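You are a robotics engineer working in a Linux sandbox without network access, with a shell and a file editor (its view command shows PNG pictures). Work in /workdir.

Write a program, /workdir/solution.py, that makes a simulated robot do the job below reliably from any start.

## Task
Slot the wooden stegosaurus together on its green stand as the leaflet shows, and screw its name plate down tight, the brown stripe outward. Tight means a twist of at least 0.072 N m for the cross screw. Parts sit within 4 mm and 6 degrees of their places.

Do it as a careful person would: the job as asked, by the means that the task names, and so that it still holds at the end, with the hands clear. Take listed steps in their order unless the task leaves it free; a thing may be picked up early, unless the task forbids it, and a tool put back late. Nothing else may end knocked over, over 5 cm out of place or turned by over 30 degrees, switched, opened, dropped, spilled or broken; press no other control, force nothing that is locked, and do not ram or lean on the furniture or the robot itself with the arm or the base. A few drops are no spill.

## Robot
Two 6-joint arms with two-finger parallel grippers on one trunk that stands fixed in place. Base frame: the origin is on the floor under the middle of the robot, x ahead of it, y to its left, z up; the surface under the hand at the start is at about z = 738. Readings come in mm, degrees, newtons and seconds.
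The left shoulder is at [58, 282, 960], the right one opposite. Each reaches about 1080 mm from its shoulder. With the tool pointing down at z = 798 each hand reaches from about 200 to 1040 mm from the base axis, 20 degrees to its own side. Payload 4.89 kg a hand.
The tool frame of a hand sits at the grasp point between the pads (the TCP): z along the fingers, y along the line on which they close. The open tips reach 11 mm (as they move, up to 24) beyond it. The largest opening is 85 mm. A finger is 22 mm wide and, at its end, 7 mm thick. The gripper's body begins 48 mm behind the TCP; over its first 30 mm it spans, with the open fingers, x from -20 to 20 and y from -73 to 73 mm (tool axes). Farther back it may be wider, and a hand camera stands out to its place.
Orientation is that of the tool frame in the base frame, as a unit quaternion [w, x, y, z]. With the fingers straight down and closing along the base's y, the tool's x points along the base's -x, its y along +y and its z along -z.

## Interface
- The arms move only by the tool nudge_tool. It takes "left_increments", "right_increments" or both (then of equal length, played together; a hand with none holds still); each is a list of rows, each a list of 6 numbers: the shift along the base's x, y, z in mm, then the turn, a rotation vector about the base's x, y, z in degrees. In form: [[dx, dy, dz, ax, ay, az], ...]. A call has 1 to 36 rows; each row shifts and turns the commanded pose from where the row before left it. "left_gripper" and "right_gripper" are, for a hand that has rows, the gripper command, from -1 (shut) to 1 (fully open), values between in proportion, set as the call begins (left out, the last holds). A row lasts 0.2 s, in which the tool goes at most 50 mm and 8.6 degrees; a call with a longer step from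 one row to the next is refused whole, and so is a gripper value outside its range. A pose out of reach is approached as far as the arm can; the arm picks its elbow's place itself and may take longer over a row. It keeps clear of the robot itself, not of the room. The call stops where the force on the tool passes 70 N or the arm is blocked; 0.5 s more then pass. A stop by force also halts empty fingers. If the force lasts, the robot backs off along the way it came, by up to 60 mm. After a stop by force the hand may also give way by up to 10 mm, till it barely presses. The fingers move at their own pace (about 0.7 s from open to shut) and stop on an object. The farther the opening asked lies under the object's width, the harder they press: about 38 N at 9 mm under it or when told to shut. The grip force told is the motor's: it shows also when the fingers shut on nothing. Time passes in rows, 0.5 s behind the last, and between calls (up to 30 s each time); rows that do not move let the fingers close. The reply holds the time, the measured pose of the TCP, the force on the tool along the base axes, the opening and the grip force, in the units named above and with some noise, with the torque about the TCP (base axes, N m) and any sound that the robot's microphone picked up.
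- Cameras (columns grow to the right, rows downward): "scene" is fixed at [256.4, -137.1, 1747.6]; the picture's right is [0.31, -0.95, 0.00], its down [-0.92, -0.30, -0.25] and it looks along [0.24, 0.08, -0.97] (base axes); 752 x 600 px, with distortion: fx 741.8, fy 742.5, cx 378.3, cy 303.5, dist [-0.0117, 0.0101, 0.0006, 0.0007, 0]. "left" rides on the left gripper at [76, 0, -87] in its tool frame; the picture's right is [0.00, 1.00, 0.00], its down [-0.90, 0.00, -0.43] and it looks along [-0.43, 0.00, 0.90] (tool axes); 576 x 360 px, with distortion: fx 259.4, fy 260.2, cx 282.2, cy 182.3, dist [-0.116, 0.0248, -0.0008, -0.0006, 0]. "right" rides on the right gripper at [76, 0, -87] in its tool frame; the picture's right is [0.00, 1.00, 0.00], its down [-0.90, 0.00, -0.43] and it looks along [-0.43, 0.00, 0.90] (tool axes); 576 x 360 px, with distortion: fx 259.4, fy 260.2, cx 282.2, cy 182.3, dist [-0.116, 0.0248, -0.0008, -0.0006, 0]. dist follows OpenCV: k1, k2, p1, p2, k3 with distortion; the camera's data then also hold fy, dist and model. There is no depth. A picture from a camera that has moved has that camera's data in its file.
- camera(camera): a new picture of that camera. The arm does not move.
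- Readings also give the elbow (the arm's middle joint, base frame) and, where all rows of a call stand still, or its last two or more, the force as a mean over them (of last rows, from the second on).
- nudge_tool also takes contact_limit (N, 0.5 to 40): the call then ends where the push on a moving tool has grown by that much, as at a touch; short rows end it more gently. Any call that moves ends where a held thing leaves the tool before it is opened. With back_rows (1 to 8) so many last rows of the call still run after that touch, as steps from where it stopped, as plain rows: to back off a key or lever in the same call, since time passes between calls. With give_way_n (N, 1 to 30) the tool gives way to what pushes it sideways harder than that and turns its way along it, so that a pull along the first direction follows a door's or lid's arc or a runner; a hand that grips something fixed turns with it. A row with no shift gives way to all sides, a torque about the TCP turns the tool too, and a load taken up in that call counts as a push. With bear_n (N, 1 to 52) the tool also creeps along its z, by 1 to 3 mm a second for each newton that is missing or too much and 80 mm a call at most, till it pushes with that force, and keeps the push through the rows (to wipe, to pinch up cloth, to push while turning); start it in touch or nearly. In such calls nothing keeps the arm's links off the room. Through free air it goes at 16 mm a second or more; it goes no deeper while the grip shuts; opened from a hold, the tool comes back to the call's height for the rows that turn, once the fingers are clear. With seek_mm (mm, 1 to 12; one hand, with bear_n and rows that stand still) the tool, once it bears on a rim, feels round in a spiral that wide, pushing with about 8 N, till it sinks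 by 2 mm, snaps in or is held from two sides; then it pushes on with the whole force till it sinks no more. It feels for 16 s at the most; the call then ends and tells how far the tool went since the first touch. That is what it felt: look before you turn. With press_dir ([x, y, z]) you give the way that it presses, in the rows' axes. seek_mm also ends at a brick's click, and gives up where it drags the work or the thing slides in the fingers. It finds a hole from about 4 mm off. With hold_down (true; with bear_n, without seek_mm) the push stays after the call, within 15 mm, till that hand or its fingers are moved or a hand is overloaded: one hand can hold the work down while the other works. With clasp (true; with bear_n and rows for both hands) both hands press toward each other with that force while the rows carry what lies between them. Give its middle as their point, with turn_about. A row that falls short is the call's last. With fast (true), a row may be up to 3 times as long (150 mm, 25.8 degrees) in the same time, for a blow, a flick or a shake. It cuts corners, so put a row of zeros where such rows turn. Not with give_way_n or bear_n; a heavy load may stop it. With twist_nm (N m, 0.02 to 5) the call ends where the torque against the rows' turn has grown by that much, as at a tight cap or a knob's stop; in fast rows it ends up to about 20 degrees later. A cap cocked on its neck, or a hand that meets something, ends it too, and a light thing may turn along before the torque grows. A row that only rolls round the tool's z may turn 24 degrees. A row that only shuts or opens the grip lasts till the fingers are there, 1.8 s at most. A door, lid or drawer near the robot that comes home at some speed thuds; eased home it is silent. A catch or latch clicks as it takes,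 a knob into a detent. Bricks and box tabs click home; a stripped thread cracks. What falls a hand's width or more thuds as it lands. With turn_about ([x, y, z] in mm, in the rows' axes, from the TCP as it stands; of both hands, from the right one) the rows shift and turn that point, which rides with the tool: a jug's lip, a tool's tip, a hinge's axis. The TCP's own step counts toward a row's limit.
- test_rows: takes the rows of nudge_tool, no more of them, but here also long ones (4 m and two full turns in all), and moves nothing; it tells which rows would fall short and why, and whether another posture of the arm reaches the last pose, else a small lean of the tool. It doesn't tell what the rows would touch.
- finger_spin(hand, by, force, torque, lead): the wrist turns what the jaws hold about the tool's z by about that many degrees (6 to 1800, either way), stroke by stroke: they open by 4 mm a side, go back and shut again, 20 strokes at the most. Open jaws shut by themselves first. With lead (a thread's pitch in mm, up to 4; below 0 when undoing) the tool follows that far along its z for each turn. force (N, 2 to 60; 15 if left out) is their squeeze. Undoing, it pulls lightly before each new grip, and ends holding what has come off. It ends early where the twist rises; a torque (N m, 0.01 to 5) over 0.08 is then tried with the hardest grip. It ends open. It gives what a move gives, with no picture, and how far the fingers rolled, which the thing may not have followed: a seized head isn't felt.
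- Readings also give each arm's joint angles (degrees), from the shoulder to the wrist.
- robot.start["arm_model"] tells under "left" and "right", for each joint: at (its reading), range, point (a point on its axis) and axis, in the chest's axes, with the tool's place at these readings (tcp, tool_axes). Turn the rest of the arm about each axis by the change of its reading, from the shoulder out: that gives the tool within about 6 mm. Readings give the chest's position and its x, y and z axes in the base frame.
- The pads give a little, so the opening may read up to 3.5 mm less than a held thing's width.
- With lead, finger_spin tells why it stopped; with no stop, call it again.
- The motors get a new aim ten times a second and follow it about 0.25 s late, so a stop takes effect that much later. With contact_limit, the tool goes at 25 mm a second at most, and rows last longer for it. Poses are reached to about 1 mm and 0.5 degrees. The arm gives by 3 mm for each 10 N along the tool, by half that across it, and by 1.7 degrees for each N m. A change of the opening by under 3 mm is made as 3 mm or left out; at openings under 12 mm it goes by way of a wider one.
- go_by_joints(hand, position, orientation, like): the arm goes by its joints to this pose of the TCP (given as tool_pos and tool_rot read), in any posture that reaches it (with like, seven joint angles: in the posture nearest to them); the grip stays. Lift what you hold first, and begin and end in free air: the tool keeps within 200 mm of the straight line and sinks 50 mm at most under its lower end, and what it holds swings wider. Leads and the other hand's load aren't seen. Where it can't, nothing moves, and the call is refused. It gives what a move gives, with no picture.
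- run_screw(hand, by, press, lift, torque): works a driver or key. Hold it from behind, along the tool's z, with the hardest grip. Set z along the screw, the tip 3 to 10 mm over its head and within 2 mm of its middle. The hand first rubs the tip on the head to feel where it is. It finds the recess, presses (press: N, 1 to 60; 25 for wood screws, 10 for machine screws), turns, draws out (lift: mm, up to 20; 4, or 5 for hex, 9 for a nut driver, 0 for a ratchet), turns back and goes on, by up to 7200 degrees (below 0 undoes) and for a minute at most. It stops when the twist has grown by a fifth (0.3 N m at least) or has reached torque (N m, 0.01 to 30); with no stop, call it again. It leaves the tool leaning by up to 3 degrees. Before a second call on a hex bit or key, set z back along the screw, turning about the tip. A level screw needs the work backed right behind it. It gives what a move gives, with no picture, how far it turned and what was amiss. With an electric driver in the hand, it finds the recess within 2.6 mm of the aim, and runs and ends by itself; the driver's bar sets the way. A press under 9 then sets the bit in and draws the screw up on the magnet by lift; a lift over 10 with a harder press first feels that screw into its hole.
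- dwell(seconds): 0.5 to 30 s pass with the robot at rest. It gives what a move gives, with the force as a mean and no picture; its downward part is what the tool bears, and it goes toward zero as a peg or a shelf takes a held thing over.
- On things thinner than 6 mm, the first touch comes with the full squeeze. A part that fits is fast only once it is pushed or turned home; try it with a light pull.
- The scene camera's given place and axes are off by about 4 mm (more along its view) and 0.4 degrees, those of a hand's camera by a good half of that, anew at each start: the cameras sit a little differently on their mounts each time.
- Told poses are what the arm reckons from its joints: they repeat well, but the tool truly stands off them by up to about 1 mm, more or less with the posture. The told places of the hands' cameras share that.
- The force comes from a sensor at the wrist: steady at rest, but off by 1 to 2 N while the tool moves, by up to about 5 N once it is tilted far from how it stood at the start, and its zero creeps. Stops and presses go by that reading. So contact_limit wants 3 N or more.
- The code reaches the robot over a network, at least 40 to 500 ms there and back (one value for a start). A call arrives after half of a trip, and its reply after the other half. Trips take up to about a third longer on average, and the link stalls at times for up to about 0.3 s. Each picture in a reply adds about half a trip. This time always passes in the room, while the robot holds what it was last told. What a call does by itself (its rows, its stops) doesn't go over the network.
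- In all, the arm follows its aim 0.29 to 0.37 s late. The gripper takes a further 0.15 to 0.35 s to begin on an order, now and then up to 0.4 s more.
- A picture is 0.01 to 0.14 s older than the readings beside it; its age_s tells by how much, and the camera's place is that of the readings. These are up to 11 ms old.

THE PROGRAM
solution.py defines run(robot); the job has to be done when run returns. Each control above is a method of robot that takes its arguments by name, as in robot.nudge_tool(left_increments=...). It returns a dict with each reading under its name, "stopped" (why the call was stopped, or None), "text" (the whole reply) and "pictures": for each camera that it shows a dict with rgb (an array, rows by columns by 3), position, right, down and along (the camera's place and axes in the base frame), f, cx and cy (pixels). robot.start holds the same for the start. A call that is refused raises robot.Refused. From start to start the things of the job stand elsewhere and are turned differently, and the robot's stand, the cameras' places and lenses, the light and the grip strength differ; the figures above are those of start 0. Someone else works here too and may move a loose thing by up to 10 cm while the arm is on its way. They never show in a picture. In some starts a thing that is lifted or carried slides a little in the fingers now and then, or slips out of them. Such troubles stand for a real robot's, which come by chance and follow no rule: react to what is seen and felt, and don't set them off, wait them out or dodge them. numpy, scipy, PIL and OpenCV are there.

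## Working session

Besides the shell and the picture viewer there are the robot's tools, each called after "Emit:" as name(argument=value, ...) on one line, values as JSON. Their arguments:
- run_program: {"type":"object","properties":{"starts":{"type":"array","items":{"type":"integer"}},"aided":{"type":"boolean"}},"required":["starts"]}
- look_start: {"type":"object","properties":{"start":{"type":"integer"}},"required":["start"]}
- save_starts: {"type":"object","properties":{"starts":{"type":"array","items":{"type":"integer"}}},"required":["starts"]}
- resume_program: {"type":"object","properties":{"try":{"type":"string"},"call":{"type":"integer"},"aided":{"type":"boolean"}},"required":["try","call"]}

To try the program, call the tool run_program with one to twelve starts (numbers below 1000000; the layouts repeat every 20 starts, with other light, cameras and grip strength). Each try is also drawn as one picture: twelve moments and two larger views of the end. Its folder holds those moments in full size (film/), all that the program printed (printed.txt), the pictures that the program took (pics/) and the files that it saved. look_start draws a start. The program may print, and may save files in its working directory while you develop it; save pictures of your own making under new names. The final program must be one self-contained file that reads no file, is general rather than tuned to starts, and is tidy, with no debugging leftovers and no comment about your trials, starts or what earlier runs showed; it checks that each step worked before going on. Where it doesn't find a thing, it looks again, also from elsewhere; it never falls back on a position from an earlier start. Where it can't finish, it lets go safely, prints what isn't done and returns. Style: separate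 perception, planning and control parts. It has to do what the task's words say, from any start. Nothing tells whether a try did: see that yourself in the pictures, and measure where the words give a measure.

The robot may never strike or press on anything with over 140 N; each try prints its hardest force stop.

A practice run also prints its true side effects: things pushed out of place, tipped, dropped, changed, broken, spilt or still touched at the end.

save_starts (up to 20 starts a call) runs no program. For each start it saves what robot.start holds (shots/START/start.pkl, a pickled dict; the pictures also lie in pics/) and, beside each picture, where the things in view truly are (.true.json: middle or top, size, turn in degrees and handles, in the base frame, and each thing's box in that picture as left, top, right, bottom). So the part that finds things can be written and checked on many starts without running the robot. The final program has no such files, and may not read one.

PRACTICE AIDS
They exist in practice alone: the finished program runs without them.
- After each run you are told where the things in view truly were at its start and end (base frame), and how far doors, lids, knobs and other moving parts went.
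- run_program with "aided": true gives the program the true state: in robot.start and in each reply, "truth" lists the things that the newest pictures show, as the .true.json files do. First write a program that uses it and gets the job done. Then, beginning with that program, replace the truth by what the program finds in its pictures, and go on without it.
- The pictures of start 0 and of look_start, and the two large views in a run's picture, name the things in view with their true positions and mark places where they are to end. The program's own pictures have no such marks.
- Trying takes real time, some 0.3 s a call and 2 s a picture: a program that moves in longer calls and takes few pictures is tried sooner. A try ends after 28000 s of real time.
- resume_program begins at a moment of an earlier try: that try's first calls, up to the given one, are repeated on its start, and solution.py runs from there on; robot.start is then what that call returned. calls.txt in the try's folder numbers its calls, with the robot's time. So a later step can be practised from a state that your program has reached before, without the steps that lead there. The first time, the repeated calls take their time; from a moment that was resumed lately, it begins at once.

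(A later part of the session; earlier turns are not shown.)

```bash
cd /workdir/w && cat src/30_vision.py
```

```text
# ======================================================================================
# Perception: pictures, and fitting shapes to them
# ======================================================================================

def camera_pose(data):
    return frame(data["position"], data["along"], data["down"])


def ramp(values, zero, one):
    return np.clip((values - zero) / (one - zero), 0, 1)


def sample(image, pixels):
    """The image's values at an array (rows, columns, 2) of pixel positions."""
    pixels = np.ascontiguousarray(pixels, np.float32)
    parts = [cv2.remap(image, pixels[i:i + 30000], None, cv2.INTER_LINEAR, borderMode=cv2.BORDER_REPLICATE)
             for i in range(0, len(pixels), 30000)]
    return np.concatenate(parts)


class Camera:
    """A lens at a pose, and the robot's own blocks that stand in its view, each with a margin."""

    def __init__(self, data, pose, screens=()):
        self.pose, self.screens = pose, list(screens)
        self.focal = np.array([data["f"], data.get("fy", data["f"])], float)
        self.centre = np.array([data["cx"], data["cy"]], float)
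        self.lens = np.array(data.get("dist", np.zeros(5)), float)
        self.size = np.array(np.shape(data["rgb"])[1::-1])

    @property
    def eye(self):
        return self.pose[:3, 3]

    def project(self, points):
        local = (points - self.eye) @ self.pose[:3, :3]
        depth = np.maximum(local[..., 2], 1.0)
        x, y = np.clip(local[..., 0] / depth, -4, 4), np.clip(local[..., 1] / depth, -4, 4)
        k1, k2, p1, p2, k3 = self.lens
        r = x * x + y * y
        gain = 1 + r * (k1 + r * (k2 + r * k3))
        bent = [x * gain + 2 * p1 * x * y + p2 * (r + 2 * x * x), y * gain + p1 * (r + 2 * y * y) + 2 * p2 * x * y]
        return np.stack(bent, -1) * self.focal + self.centre

    def on_level(self, pixels, z):
        """Where the rays through these pixels meet the level z."""
        matrix = np.array([[self.focal[0], 0, self.centre[0]], [0, self.focal[1], self.centre[1]], [0, 0, 1]])
        flat = cv2.undistortPoints(np.asarray(pixels, float).reshape(-1, 1, 2), matrix, self.lens)[:, 0]
        rays = np.c_[flat, np.ones(len(flat))] @ self.pose[:3, :3].T
        return self.eye + rays * ((z - self.eye[2]) / np.minimum(rays[:, 2:], -1e-3))

    def shows(self, points, bodies=()):
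        """Which points are in the frame and hidden neither by the robot nor by these bodies."""
        pixels = self.project(points)
        seen = np.all((pixels > 3) & (pixels < self.size - 4), axis=1)
        for block, margin in self.screens:
            seen[seen] = ~block.hides(points[seen], self.eye, margin)
        rays = unit(points - self.eye)
        for body in bodies:
            near = seen & (norm(np.cross(rays, body.middle - self.eye)) < body.shape.radius)
            if near.any():
                back = inverse(body.pose)
                local, eye = apply(back, points[near]), apply(back, self.eye)
                seen[near] = ~np.any([block.hides(local, eye) for block in body.shape.blocks], axis=0)
        return seen


class Picture(Camera):
    """What a camera saw, white-balanced."""

    def __init__(self, data, correction=np.eye(4), screens=()):
        self.told = camera_pose(data)
        super().__init__(data, self.told @ correction, screens)
        self.rgb = self._balanced(np.asarray(data["rgb"], np.float32))
        self._tints = {}

    @staticmethod
    def _balanced(rgb):
        pixels = rgb[::4, ::4].reshape(-1, 3)
        top = pixels.max(1)
        grey = pixels[(top > 50) & (top < 240) & (top - pixels.min(1) < 0.25 * top)]
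        if len(grey) < 100:
            return rgb
        cast = np.median(grey / grey.mean(1, keepdims=True), axis=0)
        return rgb * np.float32(130 / np.median(grey) / cast)

    def blank(self, mask, points):
        """Clears the part of a mask that a convex thing with these points covers."""
        rays = points - self.eye
        pixels = self.project(points[rays @ self.pose[:3, 2] > 0.4 * norm(rays)])
        if len(pixels):
            cv2.fillConvexPoly(mask, cv2.convexHull(np.int32(np.round(pixels))), 0)

    def open_view(self):
        """1 for each pixel that the robot doesn't cover."""
        mask = np.ones(self.size[::-1], np.float32)
        for block, _ in self.screens:
            self.blank(mask, block.skin(15))
        return cv2.erode(mask, np.ones((9, 9), np.uint8), borderValue=0)

    def tint(self, colour):
        """For each pixel, from 0 to 1, how well it has this colour."""
        if colour not in self._tints:
            hue, saturation, value = cv2.split(cv2.cvtColor(cv2.GaussianBlur(self.rgb, (0, 0), 0.7), cv2.COLOR_RGB2HSV))
            first, last, low, high, dim = COLOURS[colour]
            hue = (hue + 30) % 360 - 30
            match = ramp(hue, first - 1.5, first + 1.5) * ramp(hue, last + 1.5, last - 1.5) * ramp(value, 0.8 * dim, 1.2 * dim)
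            match *= ramp(saturation, low - 0.05, low + 0.05) * ramp(saturation, high + 0.1, high)
            self._tints = dict(list(self._tints.items())[-2:] + [(colour, match)])
        return self._tints[colour]


class Trace:
    """A body's edges as a picture should show them, and what that picture has across each of them."""

    STEP = 0.5

    def __init__(self, body, picture, others, reach):
        shape, rotation = body.shape, body.pose[:3, :3]
        self.body, self.picture = body, picture
        sight = unit(apply(inverse(body.pose), picture.eye) - shape.points)
        left, right = (sight * shape.left).sum(1), (sight * shape.right).sum(1)
        outline = (left > 0) != (right > 0)
        keep = outline | (shape.sharp & (np.minimum(left, right) > 0.15))
        keep &= np.abs((sight * shape.tangents).sum(1)) < 0.985
        keep[keep] = picture.shows(apply(body.pose, shape.points[keep]), {body, *others})
        self.points = apply(body.pose, shape.points[keep])
        if not len(self.points):
            return
        self.outline = outline[keep]
        self.pixels = picture.project(self.points)
        along = unit(picture.project(self.points + 0.1 * shape.tangents[keep] @ rotation.T) - self.pixels)
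        outward = picture.project(self.points + 0.1 * (shape.left + shape.right)[keep] @ rotation.T) - self.pixels
        self.normals = along[:, ::-1] * (1, -1)
        self.normals[(self.normals * outward).sum(1) < 0] *= -1
        self.offsets = np.arange(-np.ceil(reach), np.ceil(reach) + 0.1, self.STEP)
        self._read(along, self.outline & shape.tinted[keep])

    def _read(self, along, tinted):
        across, along = self.normals[:, None], along[:, None]
        line = self.pixels[:, None] + self.offsets[:, None] * across
        inner, outer = ([sample(self.picture.rgb, line + side * across + k * along) for k in (-1.2, 0, 1.2)]
                        for side in (-0.75, 0.75))
        level = (sum(inner) + sum(outer)).mean(2) / 6 + 40
        self.contrast = norm(sum(outer) - sum(inner)) / 3 / level
        sideways = norm(inner[2] + outer[2] - inner[0] - outer[0]) / 3.2 / level
        clean = np.maximum(self.contrast - sideways, 0)
        self.merit = clean / (clean + 0.08)
        if self.body.shape.colour:
            tint = self.picture.tint(self.body.shape.colour)
            inside, outside = sample(tint, line - 1.5 * across), sample(tint, line + 1.5 * across)
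            self.merit *= np.where(tinted[:, None], 0.5 + 0.8 * inside - 0.35 * outside, 0.8)

    def pull(self):
        """For each sample, the pixels that it moves along its normal for a mm along each base axis."""
        moved = self.picture.project(self.points[:, None] + 0.1 * np.eye(3)) - self.pixels[:, None]
        return 10 * (moved * self.normals[:, None]).sum(2)

    def nearest(self, spread):
        """For each sample, the offset of the best edge near it and that edge's merit."""
        c, rows = self.contrast, np.arange(len(self.points))
        peaks = (c[:, 1:-1] >= c[:, :-2]) & (c[:, 1:-1] > c[:, 2:])
        merit = self.merit[:, 1:-1] * peaks
        best = np.argmax(merit * np.exp(-0.5 * (self.offsets[1:-1] / spread) ** 2), axis=1)
        before, at, after = c[rows, best], c[rows, best + 1], c[rows, best + 2]
        between = np.clip(0.5 * (after - before) / np.maximum(2 * at - before - after, 1e-6), -0.5, 0.5)
        return self.offsets[best + 1] + self.STEP * between, merit[rows, best]


def traces_of(bodies, pictures, others, reach):
    traces = [Trace(body, picture, others, reach) for body in bodies for picture in pictures]
    return [trace for trace in traces if len(trace.points)]


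class Freedom:
    """Bodies or cameras that a fit may move as one, by about so much along and about each axis.

    The axes are given in the frame of the first mover; with separately, in each mover's own.
    """

    def __init__(self, movers, spread, axes=np.eye(4), separately=False):
        self.movers, self.axes, self.separately = list(movers), axes, separately
        self.free = np.flatnonzero(spread)
        self.spread = np.array(spread, float)[self.free]

    def _frame(self, mover):
        return (mover if self.separately else self.movers[0]).pose @ self.axes

    def slope(self, trace, pull):
        for mover, sign in ((trace.body, 1), (trace.picture, -1)):
            if mover in self.movers:
                pose = self._frame(mover)
                moment = np.radians(np.cross(trace.points - pose[:3, 3], pull))
                return sign * np.c_[pull @ pose[:3, :3], moment @ pose[:3, :3]][:, self.free] * self.spread
        return np.zeros((len(pull), len(self.free)))

    def move(self, amounts):
        twist = np.zeros(6)
        twist[self.free] = amounts * self.spread
        step = shift(*twist[:3]) @ turn(*twist[3:])
        for mover, pose in [(mover, self._frame(mover)) for mover in self.movers]:
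            mover.pose = pose @ step @ inverse(pose) @ mover.pose
            mover.pose = frame(mover.pose[:3, 3], mover.pose[:3, 2], mover.pose[:3, 1])


class Fit:
    """Moves bodies and cameras, within their freedoms, till the bodies' edges lie on those in the pictures."""

    def __init__(self, bodies, pictures, freedoms, others=()):
        self.bodies, self.pictures, self.freedoms = bodies, pictures, freedoms
        self.others = {*bodies, *others}
        self.moved = np.zeros(sum(len(freedom.free) for freedom in freedoms))

    def _linearised(self, reach):
        traces = traces_of(self.bodies, self.pictures, self.others, reach)
        pulls = [trace.pull() for trace in traces]
        rows = [np.hstack([f.slope(trace, pull) for f in self.freedoms]) for trace, pull in zip(traces, pulls)]
        return traces, np.vstack(rows) if rows else None

    def _move(self, step):
        self.moved += step
        for freedom in self.freedoms:
            freedom.move(step[:len(freedom.free)])
            step = step[len(freedom.free):]

    def search(self, tries=500):
        """Tries moves all over the freedoms' range, then ever nearer to the best ones."""
        traces, slope = self._linearised(1)
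        if not traces:
            return self
        reach = float(np.clip(2.5 * np.percentile(norm(slope), 90), 4, 36))
        traces, slope = self._linearised(reach)
        random = np.random.default_rng(0)
        chosen = random.permutation(len(slope))[:500]
        merit, slope = np.vstack([trace.merit for trace in traces])[chosen].astype(np.float32), slope[chosen]
        merit[:, [0, -1]] = 0
        best, width = np.zeros((1, len(self.moved))), 1.0
        for _ in range(9):
            blur = max(0.8, 0.12 * width * reach)
            smooth = cv2.GaussianBlur(merit, (2 * int(3 * blur) + 1, 1), blur)
            moves = best[random.integers(len(best), size=tries)] + width * random.normal(size=(tries, best.shape[1]))
            moves = np.vstack([best, moves])
            columns = np.clip(np.rint(moves @ slope.T / Trace.STEP).astype(int) + merit.shape[1] // 2, 0, merit.shape[1] - 1)
            scores = smooth[np.arange(len(slope)), columns].mean(1) - 0.002 * ((moves + self.moved) ** 2).sum(1)
            best, width = moves[np.argsort(-scores)[:20]], width * 0.6
        self._move(best[0])
        return self

    def refine(self, spreads=(1.5, 1.0, 0.8)):
        """Least squares on the nearest edges, which are looked for within these spreads (pixels) in turn."""
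        for spread in spreads:
            traces, slope = self._linearised(2.5 * spread + 1)
            if not traces:
                break
            offsets, merit = map(np.concatenate, zip(*[trace.nearest(spread) for trace in traces]))
            step = np.zeros_like(self.moved)
            for _ in range(5):
                weights = merit ** 2 / (1 + ((offsets - slope @ step) / (0.5 * spread)) ** 2) ** 2
                normal = (slope.T * weights) @ slope + np.eye(len(step))
                step = np.linalg.solve(normal, (slope.T * weights) @ offsets - self.moved)
            self._move(step)
        return self


def agreement(body, pictures, others=()):
    """From 0 to about 0.8: how well the pictures bear out the edges that they should show of the body."""
    found = [trace.nearest(1.0) for trace in traces_of([body], pictures, others, 3)]
    if not found:
        return 0.0
    offsets, merit = map(np.concatenate, zip(*found))
    return float((merit * np.exp(-0.5 * (offsets / 0.7) ** 2)).sum() / (len(merit) + 8))
```

```bash
cd /workdir/w && cat src/35_search.py
```

```text
# ======================================================================================
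# Perception: finding things
# ======================================================================================

# Evidence from which a thing is taken to be where it was fitted, no other place is tried, and no wider fit.
LIKELY, SURE, CLEAR = 0.24, 0.38, 0.6


class Chart:
    """A square of the table's plan, onto whose levels the pictures are laid."""

    CELL, COARSE = 3.0, 6

    def __init__(self, pictures, middle, span):
        self.pictures, self.count = pictures, int(2 * span / self.CELL / self.COARSE) * self.COARSE
        self.corner = np.asarray(middle, float)[:2] - span
        self._layers, self._levels = {}, {}

    def _layer(self, z):
        """For each picture, the pixel that shows each cell of the level, and that pixel's weight."""
        if z not in self._layers:
            ticks = (np.arange(0, self.count, self.COARSE) + (self.COARSE - 1) / 2) * self.CELL
            x, y = np.meshgrid(ticks + self.corner[0], ticks + self.corner[1])
            self._layers[z] = [np.float32(p.project(np.dstack([x, y, np.full_like(x, z)]))) for p in self.pictures]
        maps = [cv2.resize(coarse, (self.count, self.count)) for coarse in self._layers[z]]
        return [(pixels, sample(picture.open_view, pixels)) for picture, pixels in zip(self.pictures, maps)]

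    def level(self, colour, z):
        """For each cell of the level, the share of the pictures that have the colour there."""
        z = 4 * round(z / 4)
        if (colour, z) not in self._levels:
            self._levels = {key: level for key, level in self._levels.items() if key[0] == colour}
            layer = self._layer(z)
            votes = sum(sample(p.tint(colour), pixels) * weight for p, (pixels, weight) in zip(self.pictures, layer))
            self._levels[colour, z] = votes / (sum(weight for _, weight in layer) + 0.7)
        return self._levels[colour, z]

    def fill(self, shape, pose):
        """The share of the shape at this pose that has its colour."""
        points = apply(pose, shape.faces[::max(1, len(shape.faces) // 40)])
        cells = np.clip(np.int32(np.round((points[:, :2] - self.corner) / self.CELL)), 0, self.count - 1)
        return np.mean([self.level(shape.colour, z)[row, column] for (column, row), z in zip(cells, points[:, 2])])

    def _match(self, colour, points, weights):
        total = np.zeros((self.count, self.count), np.float32)
        for (x, y, z), weight in zip(points, weights):
            dx, dy = (int(np.clip(round(v / self.CELL), 1 - self.count, self.count - 1)) for v in (x, y))
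            here = np.s_[max(-dy, 0):self.count - max(dy, 0), max(-dx, 0):self.count - max(dx, 0)]
            there = np.s_[max(dy, 0):self.count + min(dy, 0), max(dx, 0):self.count + min(dx, 0)]
            total[here] += np.float32(weight) * self.level(colour, z)[there]
        return total

    def guesses(self, shape, rest, count):
        """The poses, turned and shifted from the resting one, at which the shape best fills a patch of its colour."""
        random = np.random.default_rng(0)
        halo = shape.points + 7 * unit(shape.left + shape.right)
        halo = halo[cdist(halo, shape.cloud).min(1) > 6]
        inside = np.vstack([shape.faces, shape.points - unit(shape.left + shape.right)])
        if not shape.tinted.all():
            inside = shape.points[shape.tinted]
        lowest = apply(rest, shape.points)[:, 2].min()
        inside, halo = (random.permutation(p[p[:, 2] < lowest + 105])[:70] for p in (apply(rest, inside), apply(rest, halo)))
        weights = np.r_[np.full(len(inside), 1 / len(inside)), np.full(len(halo), -0.8 / len(halo))]
        peaks = []
        for yaw in np.arange(0, 360, 6 if shape.radius > 60 else 15):
            score = self._match(shape.colour, apply(turn(z=yaw), np.vstack([inside, halo])), weights)
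            for _ in range(count):
                _, best, _, cell = cv2.minMaxLoc(score)
                peaks.append((best, shift(*(self.corner + self.CELL * np.array(cell))) @ turn(z=yaw) @ rest))
                cv2.circle(score, cell, 6, -1, -1)
        chosen = []
        for score, pose in sorted(peaks, key=lambda peak: -peak[0])[:40 * count]:
            if len(chosen) < count and score > 0.05 and not any(is_near(pose, other, 16, 28) for other in chosen):
                chosen.append(pose)
        return chosen


def best_pictures(body, pictures, others, count):
    """The pictures that show the most of the body, and largest."""
    cloud = body.cloud[::max(1, len(body.shape.cloud) // 60)]
    others = [other for other in others if other is not body]
    worth = np.array([picture.shows(cloud, others).mean() / norm(picture.eye - body.middle) for picture in pictures])
    return [pictures[i] for i in np.argsort(-worth)[:count] if worth[i] > 0]


def evidence(body, pictures, others):
    """From 0 to about 0.7: how well the pictures bear out the body's edges and its colour."""
    shape, score = body.shape, agreement(body, pictures, others)
    if not shape.colour or not score:
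        return score
    points = apply(body.pose, shape.faces if shape.tinted.all() else shape.points[shape.tinted])
    tints = [sample(p.tint(shape.colour), p.project(points)[None])[0, p.shows(points, {body, *others})] for p in pictures]
    return score * float(ramp(np.concatenate(tints + [[0]]).mean(), 0.08, 0.4))


def likeliest(name, guesses, pictures, others, spread=(3, 3, 0.5, 0, 0, 4)):
    """The body that is fitted from the guess that the pictures bear out best, and how well they do."""
    best, most = None, 0.0
    for pose in guesses:
        body = Body(name, shape_of(name), pose)
        views = best_pictures(body, pictures, others, 5)
        level = inverse(pose) @ shift(*body.middle)
        Fit([body], views, [Freedom([body], spread, level)], others).search().refine()
        score = evidence(body, views, others)
        if score > most and is_possible(body, others):
            best, most = body, score
    return best, most


def is_possible(body, others):
    """Whether the body has room of its own and, if it is the leaflet, faces the robot from beyond the rest."""
    if body.name == "leaflet":
        return body.pose[0, 1] > 0.5 and all(apply(inverse(body.pose), other.middle)[1] < 0 for other in others)
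    return not any(overlap(body, other) for other in others)


def overlap(body, other):
    """Whether most of the body lies inside the other one."""
    if norm(body.middle - other.middle) > other.shape.radius:
        return False
    points = apply(inverse(other.pose), body.cloud)
    return np.mean(np.min([block.distance(points) for block in other.shape.blocks], axis=0) < 1.5) > 0.8


def distinct(shape, poses):
    """The poses without those at which the shape fills much the same space as at an earlier one."""
    kept = []
    for pose in poses:
        cloud = apply(pose, shape.cloud[::7])
        if all(cdist(cloud, apply(other, shape.cloud)).min(1).max() > 7 for other in kept):
            kept.append(pose)
    return kept


def stripe_contrast(plate, pictures, others):
    """How much darker the plate is where its stripe should be than along its other long edge."""
    lines = [apply(plate.pose, [(x, y, PLATE_HEIGHT) for x in range(-44, 45, 4)]) for y in (-STRIPE_Y, STRIPE_Y)]
    ratios = [[0.0]]
    for picture in pictures:
        stripe, plain = (sample(picture.rgb, picture.project(line)[None])[0, :, 1] + 1 for line in lines)
        ratios.append(np.log(plain / stripe)[picture.shows(lines[0], others) & picture.shows(lines[1], others)])
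    return float(np.median(np.concatenate(ratios)))


def right_way_round(plate, pictures, others):
    """The plate's pose with its stripe where the pictures show it; with none in sight it lies face down."""
    contrast = stripe_contrast(plate, best_pictures(plate, pictures, others, 4), others)
    if abs(contrast) < 0.15:
        return plate.pose @ shift(z=PLATE_HEIGHT) @ turn(x=180)
    return plate.pose if contrast > 0 else plate.pose @ turn(z=180)


def green_patches(pictures, level):
    """The middles of the green patches that may be the stand, the likeliest first."""
    patches = []
    for picture in pictures:
        for outline in cv2.findContours(np.uint8(picture.tint("green") > 0.5), cv2.RETR_EXTERNAL, cv2.CHAIN_APPROX_NONE)[0]:
            plan = picture.on_level(outline[:, 0], level)
            share = cv2.contourArea(np.float32(plan[:, :2])) / (STAND_LENGTH * STAND_WIDTH)
            if len(outline) > 40 and 0.15 < share < 1.5 and 200 < plan[:, 0].mean() < 1100:
                patches.append((abs(share - 1), plan.mean(0)))
    return [middle for _, middle in sorted(patches, key=lambda patch: patch[0])]


def weighted_median(values, weights):
    order = np.argsort(values, axis=0)
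    running = np.cumsum(np.take_along_axis(weights, order, 0), axis=0)
    middle = np.take_along_axis(order, np.argmax(running >= running[-1] / 2, axis=0)[None], 0)
    return np.take_along_axis(values, middle, 0)[0]


def table_marks(pictures, points, bodies):
    """For a grid of points on the table: how rough, how unlike its surround, how coloured and how often seen each is."""
    layers, views = [], []
    for picture in pictures:
        rgb = cv2.GaussianBlur(picture.rgb, (0, 0), 0.6)
        grey = rgb.mean(2)
        window = 2 * int(np.clip(16 * picture.focal[0] / (picture.eye[2] - points[0, 0, 2]), 8, 40)) + 1
        ground = np.float32(cv2.medianBlur(np.uint8(np.clip(grey, 0, 255)), window))
        rough = np.sqrt(np.maximum(cv2.cornerMinEigenVal(np.log(grey + 20), window // 8 * 2 + 1), 0)) * window
        unlike = np.abs(grey - ground) / (ground + 1) * (ground > 35)
        coloured = np.ptp(cv2.GaussianBlur(rgb, (0, 0), 1), axis=2) / (rgb.max(2) + 15)
        view = picture.open_view.copy()
        for body in bodies:
            for block in body.shape.blocks:
                picture.blank(view, apply(body.pose, block.skin(8)))
        pixels = picture.project(points)
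        layers.append(sample(np.dstack([rough, unlike, coloured]), pixels))
        views.append(sample(cv2.erode(view, np.ones((7, 7), np.uint8)), pixels) > 0.99)
    weights = [np.float32(view / norm(points - picture.eye) ** 3) for view, picture in zip(views, pictures)]
    rows = [weighted_median(np.array(values), np.dstack([shares] * 3)) for values, shares in zip(zip(*layers), zip(*weights))]
    return [*cv2.split(np.array(rows)), np.float32(sum(views))]


def glints(pictures, middle, span, bodies, count, views=3):
    """The places of small, rough, colourless things on the bare table, the clearest first."""
    cell = 1.5
    ticks = np.arange(-span, span, cell)
    points = np.dstack([*np.meshgrid(ticks, ticks), np.zeros((len(ticks),) * 2)]) + middle
    rough, unlike, coloured, seen = table_marks(pictures, points, bodies)

    def around(plan, blur, radius=0, percentile=50):
        plan = cv2.GaussianBlur(plan, (0, 0), blur / cell)
        steps = {tuple(np.int32(np.round(heading(angle)[:2] * radius / cell))) for angle in range(0, 360, 20)}
        return np.percentile([np.roll(plan, step, (0, 1)) for step in steps], percentile, axis=0)

    score = np.maximum(np.minimum(around(rough, 2.5), 4.5) - around(rough * (seen > 0), 1.5, 17, 80), 0)
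    score *= np.minimum(around(unlike, 3), 0.3) / (1 + 3 * around(unlike * (seen > 0), 1, 14, 80))
    score *= ramp(np.maximum(around(coloured, 2), around(coloured * (seen > 0), 1, 14, 80)), 0.2, 0.1)
    score *= cv2.erode(seen, cv2.getStructuringElement(cv2.MORPH_ELLIPSE, (13, 13))) >= views
    places = []
    for _ in range(count):
        _, best, _, spot = cv2.minMaxLoc(score)
        places += [points[spot[1], spot[0]]] * (best > 0.15)
        glints.scores.append(best) #DEV
        cv2.circle(score, spot, 9, 0, -1)
    return places
glints.scores = [] #DEV


def lying_screw(place, yaw):
    """The pose of a screw that lies on the table with its middle at this place and its tip that way."""
    return shift(*place) @ turn(z=yaw) @ turn(y=-78) @ shift(z=-SCREW_LENGTH / 2)


def resting_poses(name, level, fallen):
    """The poses, but for place and yaw, in which a thing is set out on the table, or lies on a level after a fall."""
    if not fallen:
        heights = {"stand": STAND_HEIGHT, "backbone": REST_FLOOR, "screwdriver": DRIVER_FLOOR, "name plate": PLATE_SHELF}
        return [shift(z=level + heights.get(name, RACK_FLOOR * (name in RACKED)))]
    turns = {"backbone": [turn(x=90), turn(x=-90)], "head": [turn(x=angle) for angle in (0, 90, -90, 180)] + [turn(y=90)],
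             "screwdriver": [turn(y=80)], "name plate": [turn()]}.get(name, [turn(y=90)])
    return [shift(z=level - apply(pose, shape_of(name).points)[:, 2].min()) @ pose for pose in turns]


def hints(name, bodies):
    """Where a thing is likely to be, given the holders and the held things that are known."""
    def slots(rack):
        return RACK_PITCH * (np.arange(len(RACKS[rack])) - (len(RACKS[rack]) - 1) / 2)

    offsets = {}
    if name in RACKS:
        offsets = {part: [shift(x, 0, -RACK_FLOOR) for x in slots(name)] for part in RACKS[name]}
    elif name in RACKED:
        offsets = {rack: [shift(x, 0, RACK_FLOOR) for x in slots(rack)] for rack in RACKS}
    elif name == "backbone rest":
        offsets = {"backbone": [shift(z=-REST_FLOOR)]}
    elif name == "fittings stand":
        offsets = {"screwdriver": [turn(z=yaw) @ shift(-DRIVER_X, 0, -DRIVER_FLOOR) for yaw in range(0, 360, 8)]}
    elif name == "name plate":
        offsets = {"fittings stand": [shift(PLATE_X, 0, PLATE_SHELF) @ turn(z=yaw) for yaw in (0, 180)]}
    return [bodies[other].pose @ offset for other in offsets if other in bodies for offset in offsets[other]]


def find(name, chart, world, fallen=False):
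    """The body of that name, if the chart's pictures show it."""
    shape, others = shape_of(name), world.besides(world.bodies.get(name))
    guesses = sorted(hints(name, world.bodies), key=lambda pose: -chart.fill(shape, pose))
    best, most = likeliest(name, distinct(shape, guesses[:16])[:6], chart.pictures, others)
    levels = [(world.table, False)] + [(world.table, True), (world.table + STAND_HEIGHT, True)] * fallen
    for level, lying in levels:
        for rest in resting_poses(name, level, lying):
            if most < SURE:
                spread = (3, 3, 4, 7, 7, 5) if lying else (3, 3, 0.5, 0, 0, 4)
                body, score = likeliest(name, distinct(shape, chart.guesses(shape, rest, 8))[:5], chart.pictures, others, spread)
                best, most = (body, score) if score > most else (best, most)
    note("find", name, most, best and best.pose) #DEV
    if most < LIKELY:
        return None
    if name == "name plate":
        best.pose = right_way_round(best, chart.pictures, others)
    return best


def find_stand(picture, near, table):
    """The stand in a picture from a camera that isn't calibrated yet, over a table of uncertain height."""
    guesses = Chart([picture], near, 300).guesses(SHAPES["stand"], shift(z=table + STAND_HEIGHT), 4)
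    stand, _ = likeliest("stand", guesses, [picture], [], (4, 4, 12, 0, 0, 3))
    if stand:
        stand, score = likeliest("stand", [stand.pose, stand.pose @ turn(z=180)], [picture], [], (3, 3, 6, 0, 0, 2))
        note("stand", score, stand.pose) #DEV
        if score > LIKELY:
            return stand
    return None


def calibrate(stand, pictures, height_spread):
    """Fits the stand and the mount of the camera that took the pictures; gives the mount's correction, or None."""
    mount = Freedom(pictures, (2, 2, 3, 0.3, 0.3, 0.3), separately=True)
    fit = Fit([stand], pictures, [Freedom([stand], (3, 3, height_spread, 0, 0, 2)), mount]).search().refine((4, 3, 2, 1.5, 1))
    turned = Body("stand", stand.shape, stand.pose @ turn(z=180))
    if agreement(turned, pictures) > agreement(stand, pictures):
        stand.pose = turned.pose
    fit.refine((1, 0.8, 0.8))
    note("calibrated", stand.pose, inverse(pictures[0].told) @ pictures[0].pose, np.array([agreement(stand, [p]) for p in pictures])) #DEV
    if min(agreement(stand, [picture]) for picture in pictures) < LIKELY:
        return None
    return inverse(pictures[0].told) @ pictures[0].pose


def refit(body, pictures, world):
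    """Fits a body anew near where it was, first along with what it sits in, and gives the evidence for it."""
    others, level = world.besides(), inverse(body.pose) @ shift(*body.middle)
    sway = 90 / body.shape.radius
    fitted = [body, body.base] if body.base else [body]
    Fit(fitted, pictures, [Freedom(dict.fromkeys([body, *world.group(body)]), (1.5, 1.5, 0.3, 0, 0, sway), level)], others).search().refine()
    Fit([body], pictures, [Freedom([body], (0.7, 0.7, 0.3, 0.5, 0.5, sway / 3), level)], others).refine()
    return evidence(body, pictures, others)


def find_screw(name, place, pictures, others):
    """The screw that lies at about this place, if close pictures show one."""
    guesses = [lying_screw(place, yaw) for yaw in range(0, 360, 30)]
    screw, score = likeliest(name, guesses, pictures, others, (2, 2, 0.3, 0, 0, 10))
    note("screw", place, score, screw and screw.pose) #DEV
    return screw if score > LIKELY else None


def fit_hold(hand, pictures, others):
    """Finds how far the load has slid and turned between the pads, and gives the freedom that it has left there."""
    load = hand.load
    pads = inverse(hand.hold) @ shift(z=finger_reach(hand.opening) - 6)
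    trials = []
    for scale in (0.5, 1.5, 4):
        load.pose = hand.pose @ hand.hold
        slide = Freedom([load], scale * np.array([2, 0, 2, 0, 4, 0]), pads)
        Fit([load], pictures, [slide], others).search().search().refine()
        trials.append((evidence(load, pictures, others) - 0.015 * scale, load.pose))
        if trials[-1][0] > CLEAR:
            break
    load.pose = max(trials, key=lambda trial: trial[0])[1]
    return Freedom([load], (1, 0.3, 1, 0.5, 2, 0.5), pads)


def fit_group(group, own, watching, others):
    """Fits bodies that sit in the first of them, as a hand's own pictures have them; gives the freedoms left."""
    pictures = own + watching
    for scale in (1, 2.5):
        Fit(group[:1], pictures, [Freedom(group, scale * np.array([2, 2, 0.3, 0, 0, 1]))], others).search().refine((1.5,))
        if evidence(group[0], pictures, others) > SURE:
            break
    freedoms = [Freedom(group, (1.5, 1.5, 1, 0.2, 0.2, 0.7))] + [Freedom([p], (1, 1, 1, 0.3, 0.3, 0.3)) for p in watching]
    Fit(group[:1], pictures, freedoms, others).refine((2, 1.2))
    return freedoms


def fit_play(part, pictures, others):
    """Fits a part within the play that it has in its seat, and gives that freedom."""
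    play = Freedom([part], SEATS[part.name].play, shift(z=SEATS[part.name].joint))
    Fit([part], pictures, [play], others).search().refine((1.2,))
    return play


def sight_in(hand, own, watching, group, loose, others):
    """Fits what the hand holds, the group that it is bound for and the loose parts of that, all in one."""
    freedoms = fit_group(group, own, watching, others)
    freedoms.append(fit_hold(hand, own + watching, others))
    freedoms += [fit_play(part, own + watching, others) for part in loose]
    Fit([hand.load, group[0], *loose], own + watching, freedoms, others).refine((1.2, 0.8, 0.7))
    note("  sighted", hand.load.name, inverse(hand.pose @ hand.hold) @ hand.load.pose, np.array([evidence(b, [p], others) for b in (hand.load, group[0], *loose) for p in own + watching]), *[inverse(group[0].pose) @ b.pose for b in loose]) #DEV
    hand.hold = inverse(hand.pose) @ hand.load.pose
```

```bash
cd /workdir/w && cat src/45_chain.py src/46_room.py src/47_plan.py
```

```text
# ======================================================================================
# Planning: reach, free space, viewpoints and grips
# ======================================================================================
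class Chain:
    """The joints of one arm, kept in the posture that it starts in."""

    def __init__(self, model, chest):
        self.used = [i for i, axis in enumerate(model["axis"]) if norm(axis) > 0.5]
        self.rest = np.array(model["at"], float)[self.used]
        self.limits = np.array(model["range"], float)[self.used] + [5, -5]
        self.limits[2, 1], self.limits[4] = 152, (25, 150)
        self.points = apply(chest, np.array(model["point"])[self.used])
        self.axes = unit(np.array(model["axis"])[self.used]) @ chest[:3, :3].T
        self.rest_tool = chest @ frame(model["tcp"], model["tool_axes"][2], model["tool_axes"][1])

    def forward(self, joints):
        """The tool's pose, and a point on and the direction of each joint's axis."""
        motion, points, axes = np.eye(4), [], []
        for point, axis, angle in zip(self.points, self.axes, joints - self.rest):
            points.append(apply(motion, point))
            axes.append(motion[:3, :3] @ axis)
            step = turn(*axis * angle)
            step[:3, 3] = point - step[:3, :3] @ point
            motion = motion @ step
        return motion @ self.rest_tool, np.array(points), np.array(axes)

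    def solve(self, pose, strict=True):
        """Joint angles for a tool pose, or None where the arm can't take it."""
        joints = self.rest.copy()
        for _ in range(40):
            tool, points, axes = self.forward(joints)
            miss = np.r_[(pose[:3, 3] - tool[:3, 3]) / 300, np.cross(tool[:3, 2], pose[:3, 2])]
            if norm(miss) < 1e-4:
                break
            swing = axes[:5] - np.outer(axes[:5] @ tool[:3, 2], tool[:3, 2])
            slope = np.c_[np.cross(axes[:5], tool[:3, 3] - points[:5]) / 300, swing].T
            step = np.linalg.solve(slope.T @ slope + 1e-4 * np.eye(5), slope.T @ miss)
            joints[:5] += np.degrees(step) * min(1.0, 0.5 / np.abs(step).max())
        roll = np.arctan2(np.cross(tool[:3, 0], pose[:3, 0]) @ axes[5], tool[:3, 0] @ pose[:3, 0])
        joints[5] = (joints[5] + np.degrees(roll) + 180) % 360 - 180
        within = np.all(joints >= self.limits[:, 0]) and np.all(joints <= self.limits[:, 1])
        return joints if not strict or (within and norm(miss) < 1e-3) else None

    def way(self, start, end, step, swing):
        """Poses on the straight line from start to end, rolling the way round that the wrist can."""
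        distance, angle = gap(start, end)
        first, last = self.solve(start, False), self.solve(end, False)
        if angle < 25 and abs(first[5] - last[5]) < 120:
            count = int(max(1, np.ceil(distance / step), np.ceil(angle / swing)))
            return [blend(start, end, (i + 1) / count) for i in range(count)]
        errors = [inverse(self.forward(joints)[0]) @ pose for joints, pose in ((first, start), (last, end))]
        count = int(max(np.ceil(distance / step), np.ceil(angle / swing), 1))
        while True:
            poses = []
            for share in np.linspace(0, 1, count + 1):
                pose = self.forward(first + share * (last - first))[0] @ blend(*errors, share)
                pose[:3, 3] = start[:3, 3] + share * (end[:3, 3] - start[:3, 3])
                poses.append(pose)
            widest = max(gap(a, b)[1] for a, b in zip(poses, poses[1:]))
            if widest <= swing:
                return poses[1:]
            count = int(np.ceil(count * widest / swing))



class Hand:
    """The state of an arm: its gripper, its camera, its load with that one's pose in the tool frame, and where it is bound."""

    LINK_RADIUS = 58.0

    def __init__(self, side, start):
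        self.side, self.outward = side, 1 if side == "left" else -1
        chest = frame(start["chest position"], start["chest axes"][2], start["chest axes"][1])
        self.chain = Chain(start["arm_model"][side], chest)
        self.load = self.hold = self.bound = None
        self.read(start)
        self.lens = start["pictures"][side]
        self.mount, self.correction = inverse(self.pose) @ camera_pose(self.lens), np.eye(4)

    def read(self, reply):
        self.pose = shift(*reply[f"{self.side}_tool_pos"])
        self.pose[:3, :3] = Rotation.from_quat(np.roll(reply[f"{self.side}_tool_rot"], -1)).as_matrix()
        self.width = float(reply[f"{self.side}_width"])
        self.opening = float(np.clip(round(self.width), 0, FULL_OPENING))
        self.force = np.array(reply[f"{self.side}_contact_force"], float)
        self.torque = np.array(reply[f"{self.side}_torque"], float)
        if self.load:
            self.load.pose = self.pose @ self.hold

    def limbs(self, joints):
        """Points along the middle of the upper arm, of the forearm and of the wrist."""
        corners = self.chain.forward(joints)[1]
        upper_arm = [corners[0], corners[1], corners[2] + corners[1] - corners[0], corners[2]]
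        return [np.vstack([np.linspace(a, b, int(norm(b - a) / 40) + 2) for a, b in zip(line, line[1:])])
                for line in (upper_arm, corners[2:4], corners[3:])]

    def balls(self, pose):
        """The arm as an obstacle: rows of x, y, z and radius."""
        limbs = np.vstack(self.limbs(self.chain.solve(pose, strict=False)))
        return np.vstack([as_balls(apply(pose, hand_skin(self.opening)), 8), as_balls(limbs, self.LINK_RADIUS + 15)])

    def screens(self, other, pose=None):
        """The blocks of both hands that may stand in the view of this one's camera."""
        pose = self.pose if pose is None else pose
        own = [(block.moved(pose), 0.4 if i < 2 else 2.0) for i, block in enumerate(hand_blocks(self.opening)[:-3])]
        return own + [(block.moved(other.pose), 0.8 if i < 2 else 2.5) for i, block in enumerate(hand_blocks(other.opening))]


def as_balls(points, radius):
    return np.c_[points, np.full(len(points), radius)]


class World:
    """All that is known: the height of the table, the bodies by name, and the two hands."""

    def __init__(self, hands):
        self.hands, self.table, self.bodies = hands, USUAL_TABLE, {}
        self.bench = shift(600, 0, USUAL_TABLE)
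        self.fence = as_balls(np.linspace((0, 0, 700), (0, 0, 1300), 20), 60)

    def fence_off(self):
        """Marks the workplaces to either side as taken: by low things in front and by tall ones at the back."""
        stand, leaflet = self.bodies["stand"], self.bodies.get("leaflet")
        yaws = [bearing(body.pose[:3, 0]) % 180 - 90 for body in (stand, leaflet) if body]
        self.bench = shift(*stand.middle[:2], self.table) @ turn(z=np.mean(yaws))
        grid = itertools.product(range(-160, 480, 40), range(460, 800, 40), range(0, 300, 40), (1, -1))
        points = [(x, side * y, z) for x, y, z, side in grid if z < 1.4 * (x - 150) or (z == 0 and y > 500)]
        self.fence = np.vstack([self.fence, as_balls(apply(self.bench, points), 30)])

    def parking(self, hand):
        return pointing_down([430, hand.outward * 480, self.table + 340])

    def other(self, hand):
        return self.hands[hand is self.hands[0]]

    def besides(self, *bodies):
        return [body for body in self.bodies.values() if body not in bodies]

    def group(self, body):
        """What the body sits in, or else the body itself, followed by all that sits in that."""
        base = body.base or body
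        return [base] + [other for other in self.bodies.values() if other.base is base]

    def enter(self, body):
        """Takes note of a body that was found; what sat in it before is taken to have moved with it."""
        known = self.bodies.setdefault(body.name, body)
        for other in self.bodies.values():
            if other.base is known:
                other.pose = body.pose @ inverse(known.pose) @ other.pose
        known.pose, holder = body.pose, self.bodies.get(HOLDERS.get(body.name))
        upright = known.pose[2, 2] > 0.99
        known.base = holder if holder and upright and holder.shape.box.distance(known.pose[None, :3, 3])[0] < 0 else None
        return known


class Room:
    """The free space of one hand: among the bodies and the other arm, which is taken to be parked if the hand is alone."""

    MARGIN = 14.0

    def __init__(self, world, hand, without=(), alone=False):
        self.world, self.hand = world, hand
        bodies = world.besides(hand.load, *without)
        balls = [as_balls(body.cloud, 12 if body.name == "leaflet" else 0) for body in bodies]
        other = world.other(hand)
        poses = [world.parking(other)] if alone else [other.pose, other.bound]
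        self.balls = np.vstack([world.fence, *balls, *[other.balls(pose) for pose in poses if pose is not None]])

    def clearance(self, pose, opening=None, loaded=True):
        """The least distance from the arm and its load to anything else; far below zero out of reach."""
        hand = self.hand
        joints = hand.chain.solve(pose)
        if joints is None:
            return -1000.0
        opening = hand.opening if opening is None else opening
        upper_arm, forearm, wrist = hand.limbs(joints)
        skin, links = apply(pose, hand_skin(opening)), np.vstack([forearm, wrist])
        least = min(skin[:, 2].min(), links[:, 2].min() - hand.LINK_RADIUS) - self.world.table
        least = min(least, min(cdist(skin, upper_arm).min(), cdist(wrist, upper_arm).min() - hand.LINK_RADIUS) - 85)
        high = self.balls[self.balls[:, 2] + self.balls[:, 3] > links[:, 2].min() - 2 * hand.LINK_RADIUS]
        if len(high):
            least = min(least, (cdist(links, high[:, :3]) - high[:, 3]).min() - hand.LINK_RADIUS)
        points = apply(inverse(pose), self.balls[:, :3])
        for block in hand_blocks(opening):
            near = norm(points - block.middle) - self.balls[:, 3] < block.radius + 2 * self.MARGIN
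            if near.any():
                least = min(least, (block.distance(points[near]) - self.balls[near, 3]).min())
        if hand.load and loaded:
            shape, points = hand.load.shape, apply(inverse(hand.hold), points)
            near = shape.box.distance(points) - self.balls[:, 3] < 2 * self.MARGIN
            least = (cdist(shape.cloud, points[near]) - self.balls[near, 3]).min(initial=least)
            least = min(least, apply(pose @ hand.hold, shape.cloud)[:, 2].min() - self.world.table)
        return float(min(least, 2 * self.MARGIN))

    def is_free(self, start, end, margin):
        return all(self.clearance(pose) >= margin for pose in self.hand.chain.way(start, end, 22, 12))

    def _above(self, pose, height):
        """The pose at that height, drawn in or pushed out as far as the arm's reach demands."""
        inward = unit((self.hand.chain.points[0] - pose[:3, 3]) * (1, 1, 0))
        for distance in (0, 15, 30, -30, 60, -60, 100, 150):
            higher = shift(*(distance * inward + (height - pose[2, 3]) * UP)) @ pose
            if self.hand.chain.solve(higher) is not None:
                return higher
        return pose

    def route(self, goal):
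        """The corners of a free way to the goal, as low as may be, or None."""
        start = self.hand.pose
        leave, arrive = (min(self.clearance(pose) - 1.5, self.MARGIN / 2) for pose in (start, goal))
        if arrive < -3:
            return None
        short = gap(start, goal)[0] < 60
        if self.is_free(start, goal, min(leave, arrive) if short else self.MARGIN):
            return [goal]
        lowest = max(start[2, 3], goal[2, 3])
        for height in np.arange(lowest, max(lowest + 1, self.world.table + 430), 30):
            up, over = self._above(start, height), self._above(goal, height)
            if self.is_free(up, over, self.MARGIN) and self.is_free(start, up, leave) and self.is_free(over, goal, arrive):
                return [up, over, goal]
        return None

    def _outlooks(self, target, eye, yaws):
        """Tool poses that have the target in view from this eye, each with a cost."""
        mount = self.hand.mount
        for yaw, across, down in itertools.product(yaws, (0, -0.45, 0.45), (-0.15, -0.38)):
            upright = pointing_down([0, 0, 0], yaw)
            ray, wanted = (upright @ mount)[:3, :3] @ unit([across, down, 1]), unit(target - eye)
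            lean = angle_between(ray, wanted)
            if lean < 50:
                pose = turn(*unit(np.cross(ray, wanted)) * lean) @ upright
                pose = shift(*(eye - (pose @ mount)[:3, 3])) @ pose
                yield lean / 30 + 1.5 * abs(across) - down + gap(pose, self.hand.pose)[1] / 120, pose

    def viewpoint(self, points, stations, subject=None, share=0.7, yaws=range(-180, 180, 30)):
        """A free pose from which the hand's camera sees that share of the points, else the most, else None.

        A station is the camera's bearing, elevation and distance from the points; earlier ones are preferred.
        """
        target, hand = (points.min(0) + points.max(0)) / 2, self.hand
        options = []
        for rank, (azimuth, elevation, distance) in enumerate(stations):
            eye = target + distance * (np.cos(np.radians(elevation)) * heading(azimuth) + np.sin(np.radians(elevation)) * UP)
            outlooks = sorted(self._outlooks(target, eye, yaws), key=lambda option: option[0])[:14]
            options += [(cost + 0.4 * rank, pose) for cost, pose in outlooks]
        best, most = None, 0.0 if share else -1.0
        for _, pose in sorted(options, key=lambda option: option[0]):
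            if self.clearance(pose) < self.MARGIN + 2:
                continue
            camera = Camera(hand.lens, pose @ hand.mount, hand.screens(self.world.other(hand), pose))
            seen = camera.shows(points, self.world.besides(subject)).mean()
            if seen > most + 0.05 and self.route(pose):
                best, most = pose, seen
                if seen >= share:
                    break
        return best


class Grip:
    """A way to hold a part: the tool's pose in the part's frame. A low one has the tips on what the part lies on."""

    def __init__(self, tool, width, cost=0.0, low=False):
        self.tool, self.width, self.cost, self.low = tool, width, cost, low
        self.opening = float(round(width + 13))


def pinches(spot, approach, closing, width, cost=0.0, rolls=(0,), beyond=8.0, low=False):
    """Grips whose tips reach so far beyond a spot, rolled about it, with the camera on either side."""
    closing, grips = np.array(closing, float), []
    for roll, side in itertools.product(sorted({*rolls, *np.negative(rolls)}), (1, -1)):
        way = turn(*closing * roll)[:3, :3] @ approach
        tool = frame(spot + way * (beyond - finger_reach(width)), way, side * closing)
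        grips.append(Grip(tool, width, cost + abs(roll) / 15, low))
    return grips


@functools.cache
def grips_of(name):
    x, y, _ = np.eye(3)
    shape, rolls, grips = shape_of(name), (0, 12, 24, 36, 46), []
    top = shape.box.high[2]
    if name == "backbone":
        for along in (14, -16, 46, -46, 80):
            spot = (along, 0, np.interp(along, list(BACK_LINE), list(BACK_LINE.values())) - 15)
            grips += pinches(spot, -UP, y, BOARD, abs(along - 14) / 25, rolls)
        for side, (along, height, width) in itertools.product((y, -y), ((16, 56.6, 45.5), (60, 53, 41))):
            grips += pinches((along, 0, height), side, UP, width, 2 + along / 50, beyond=1.8, low=True)
    elif name in RACKED:
        if name == "tail spikes":
            spots = [(0, side * across, height) for across, height in ((16, 33), (19, 38), (21, 41)) for side in (1, -1)]
        else:
            spots = [(0, 0, top - depth) for depth in ((14,) if name.endswith("legs") else (13, 10, 7))]
        for spot in spots:
            grips += pinches(spot, -UP, x, BOARD, (spot[2] - spots[0][2]) / 6, rolls)
        width = 2 * shape.points[shape.points[:, 2] < 9, 1].max()
        for side in (x, -x):
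            grips += pinches((0, 0, 4), side, y, width, 2, beyond=1.8, low=True)
    elif name == "head":
        for way in (-UP, UP, x, -x):
            grips += pinches((4, 0, 13), way, y, 22, 0, rolls[:4])
        for way in (-UP, y, -y):
            grips += pinches((0, 0, 8), way, x, 46, 3, rolls[:3], beyond=4)
    elif name == "name plate":
        for way, along in itertools.product((-UP, UP), (0, 30, -30)):
            grips += pinches((along, 0, PLATE_HEIGHT / 2), way, y, 22, abs(along) / 10, beyond=1.2)
            grips += pinches((along, 0, PLATE_HEIGHT / 2) - 6.5 * way, way, y, 22, 3 + abs(along) / 10, (45,), beyond=0)
    elif name == "screwdriver":
        for closing, width in ((x, 32.5), (y, 34.3)):
            grips += pinches((0, 0, 70), -UP, closing, width)
            for way in (np.cross(closing, UP), np.cross(UP, closing)):
                grips += pinches((0, 0, 44), way, closing, 26.5, 3, beyond=7)
    else:
        lying = inverse(lying_screw([0, 0, 0], 0))
        grips += pinches(apply(lying, (10.5, 0, 0)), -lying[:3, 2], y, 4.0, beyond=2.5, low=True)
        grips += pinches((0, 0, SCREW_LENGTH - 2), -UP, x, SCREW_HEAD, 0, (0, 8, 16), beyond=2.5)
    return sorted(grips, key=lambda grip: grip.cost)


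@dataclasses.dataclass
class Seat:
    """Where a part belongs: on which body, and at what pose on it, which it may take with any of the turns.

    The part meets its fit depth above that pose, and has to come straight down from rise above it, past its mates.
    Once there it has some play along and about its axes, at the height of its joint.
    """

    base: str
    pose: np.ndarray
    depth: float
    rise: float
    play: tuple
    joint: float = 0.0
    turns: tuple = (0, 180)
    mates: tuple = ()

    def goals(self, world):
        return [world.bodies[self.base].pose @ self.pose @ turn(z=yaw) for yaw in self.turns]


def screw_seat(along):
    return Seat("stand", shift(along, HOLE_Y, -3), 7, 24, (0.3, 0.3, 2, 2, 2, 0), 3, ANY_WAY, ("name plate",))


def leg_seat(along):
    return Seat("stand", shift(along, SLOT_Y, -SLOT_DEPTH), SLOT_DEPTH, SLOT_DEPTH + 16, (0.3, 0.4, 0.6, 0.3, 1.5, 0.3), 6)


def rib_seat(name, along):
    points = SHAPES[name].points
    joint = points[np.abs(points[:, 1]) < 2, 2].min()
    pose = shift(along, 0, BACK_LINE[along] - NOTCH_DEPTH - joint)
    return Seat("backbone", pose, NOTCH_DEPTH, joint + 26, (1, 1, 1, 2, 2, 2.5), joint, mates=("backbone",))


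ANY_WAY = tuple(range(0, 360, 45))
SEATS = {
    "name plate": Seat("stand", shift(0, HOLE_Y), 0, 18, (1, 1, 0.2, 0, 0, 1), turns=(0,)),
    "screw 1": screw_seat(-HOLE_X),
    "screw 2": screw_seat(HOLE_X),
    "screwdriver": Seat("fittings stand", shift(DRIVER_X, 0, DRIVER_FLOOR), 32, 48, (1, 1, 1, 2, 2, 10), 15, ANY_WAY),
    "short legs": leg_seat(-SLOT_X),
    "tall legs": leg_seat(SLOT_X),
    "backbone": Seat("stand", shift(0, SLOT_Y, 32.4), NOTCH_DEPTH, 40, (1.6, 0.4, 0.7, 1.5, 0.4, 0.3), 36, (0,),
                     ("short legs", "tall legs")),
    "red rib": rib_seat("red rib", -32),
    "orange rib": rib_seat("orange rib", 0),
    "yellow rib": rib_seat("yellow rib", 32),
    "blue rib": rib_seat("blue rib", 96),
    "tail spikes": rib_seat("tail spikes", 128),
    "head": Seat("backbone", shift(NECK_X - SOCKET_X, 0, NECK_TOP - SOCKET_DEPTH), SOCKET_DEPTH, SOCKET_DEPTH + 16,
                 (1, 1, 1, 2, 2, 2), 6, (0,), ("backbone",)),
}


def access_cost(room, grip, pose, rise):
    """What it costs to have the open hand at a grip on a part at this pose, and to go straight up from there."""
    tool = pose @ grip.tool
    if tool[2, 2] > -0.66 or (grip.low and tool[2, 2] > -0.9):
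        return np.inf
    corners = apply(tool, [(side * FINGER_WIDTH / 2, 0, finger_reach(grip.width)) for side in (1, -1)])
    if corners[:, 2].min() < room.world.table - 1.5:
        return np.inf
    least = np.inf
    for height in (2, rise / 3, rise):
        least = min(least, room.clearance(raised(tool, height), grip.opening, loaded=False))
        if least < 0.8:
            return np.inf
    joints = room.hand.chain.solve(raised(tool, rise))
    return 0.4 * max(0.0, 6 - least) + abs(joints[5]) / 200 + ramp(joints[2], 70, 0) + ramp(abs(joints[5]), 140, 170)


class Stage:
    """One hand's share in carrying a part: with this grip, it takes the part to that pose."""

    def __init__(self, hand, grip, pose):
        self.hand, self.grip, self.pose = hand, grip, pose


class Carry:
    """Plans how a part gets from where it is to one of some goals: in one hand, or from hand to hand."""

    LIFT, STAND_OFF = 40.0, 40.0

    def __init__(self, world, part, goals, rise):
        self.world, self.part, self.goals, self.rise = world, part, goals, rise
        self.rooms = {hand: Room(world, hand, without=[part], alone=True) for hand in world.hands}
        self.options = [(hand, grip) for grip in grips_of(part.name) for hand in world.hands]
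        held = [(hand, Grip(inverse(hand.hold), hand.width)) for hand in world.hands if hand.load is part]
        self.firsts = held or self.options
        self.taking, self.putting = functools.cache(self._taking), functools.cache(self._putting)

    def _taking(self, hand, grip):
        return 0.0 if hand.load is self.part else access_cost(self.rooms[hand], grip, self.part.pose, self.LIFT)

    def _putting(self, hand, grip):
        costs = [access_cost(self.rooms[hand], grip, goal, self.rise) for goal in self.goals]
        return min(costs), self.goals[int(np.argmin(costs))]

    def direct(self):
        best, least = None, np.inf
        for hand, grip in self.firsts:
            if grip.cost < least and grip.cost + self.taking(hand, grip) < least:
                cost, goal = self.putting(hand, grip)
                cost += grip.cost + self.taking(hand, grip)
                best, least = ([Stage(hand, grip, goal)], cost) if cost < least else (best, least)
        return best

    def passed_on(self):
        takers = [option for option in self.firsts if self.taking(*option) < np.inf]
        pairs = [(a[1].cost + b[1].cost + self.taking(*a) + self.putting(*b)[0], *a, *b)
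                 for a in takers for b in self.options if a[0] is not b[0] and self.putting(*b)[0] < np.inf]
        for _, giver, first, taker, second in sorted(pairs, key=lambda pair: pair[0])[:60]:
            meeting = self._meeting(giver, first, taker, second) if self._fit_together(first, second) else None
            if meeting is not None:
                return [Stage(giver, first, meeting), Stage(taker, second, self.putting(taker, second)[1])]
        return None

    @staticmethod
    def _fit_together(first, second):
        """Whether both hands can be on the part at once."""
        if not 60 < angle_between(first.tool[:3, 2], second.tool[:3, 2]) < 140:
            return False
        skin = np.vstack([block.skin(5) for block in hand_blocks(first.opening)])
        points = apply(inverse(second.tool) @ first.tool, skin)
        return all(block.distance(points).min() > 1.5 for block in hand_blocks(second.opening))

    def _meeting(self, giver, first, taker, second):
        """A pose of the part, low over the table if it may be, at which both hands lean in to it from their sides."""
        a, b = first.tool[:3, 2], second.tool[:3, 2]
        in_part = frame((first.tool[:3, 3] + second.tool[:3, 3]) / 2, a + b, giver.outward * (b - a))
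        x, y, _ = self.world.bodies["stand"].middle
        for back, height, share, pitch in itertools.product((0, 100, 220), (130, 190, 260), (0.7, 0), (0, 25)):
            pose = pointing_down([max(x - back, 430), share * y, self.world.table + height], 0, pitch) @ inverse(in_part)
            tools = {giver: pose @ first.tool, taker: pose @ second.tool}
            if all(self.rooms[hand].clearance(tools[hand] @ shift(z=-off), grip.opening, loaded=False) > Room.MARGIN + 6
                   for hand, grip in ((giver, first), (taker, second)) for off in (0, self.STAND_OFF)):
                links = [np.vstack(hand.limbs(hand.chain.solve(tool))) for hand, tool in tools.items()]
                cloud = apply(pose, self.part.shape.cloud[::5])
                free = min(cdist(cloud, self.rooms[giver].balls[:, :3]).min(), cloud[:, 2].min() - self.world.table)
                if cdist(*links).min() > 2 * Hand.LINK_RADIUS + 40 and free > 35:
                    return pose
        return None
```

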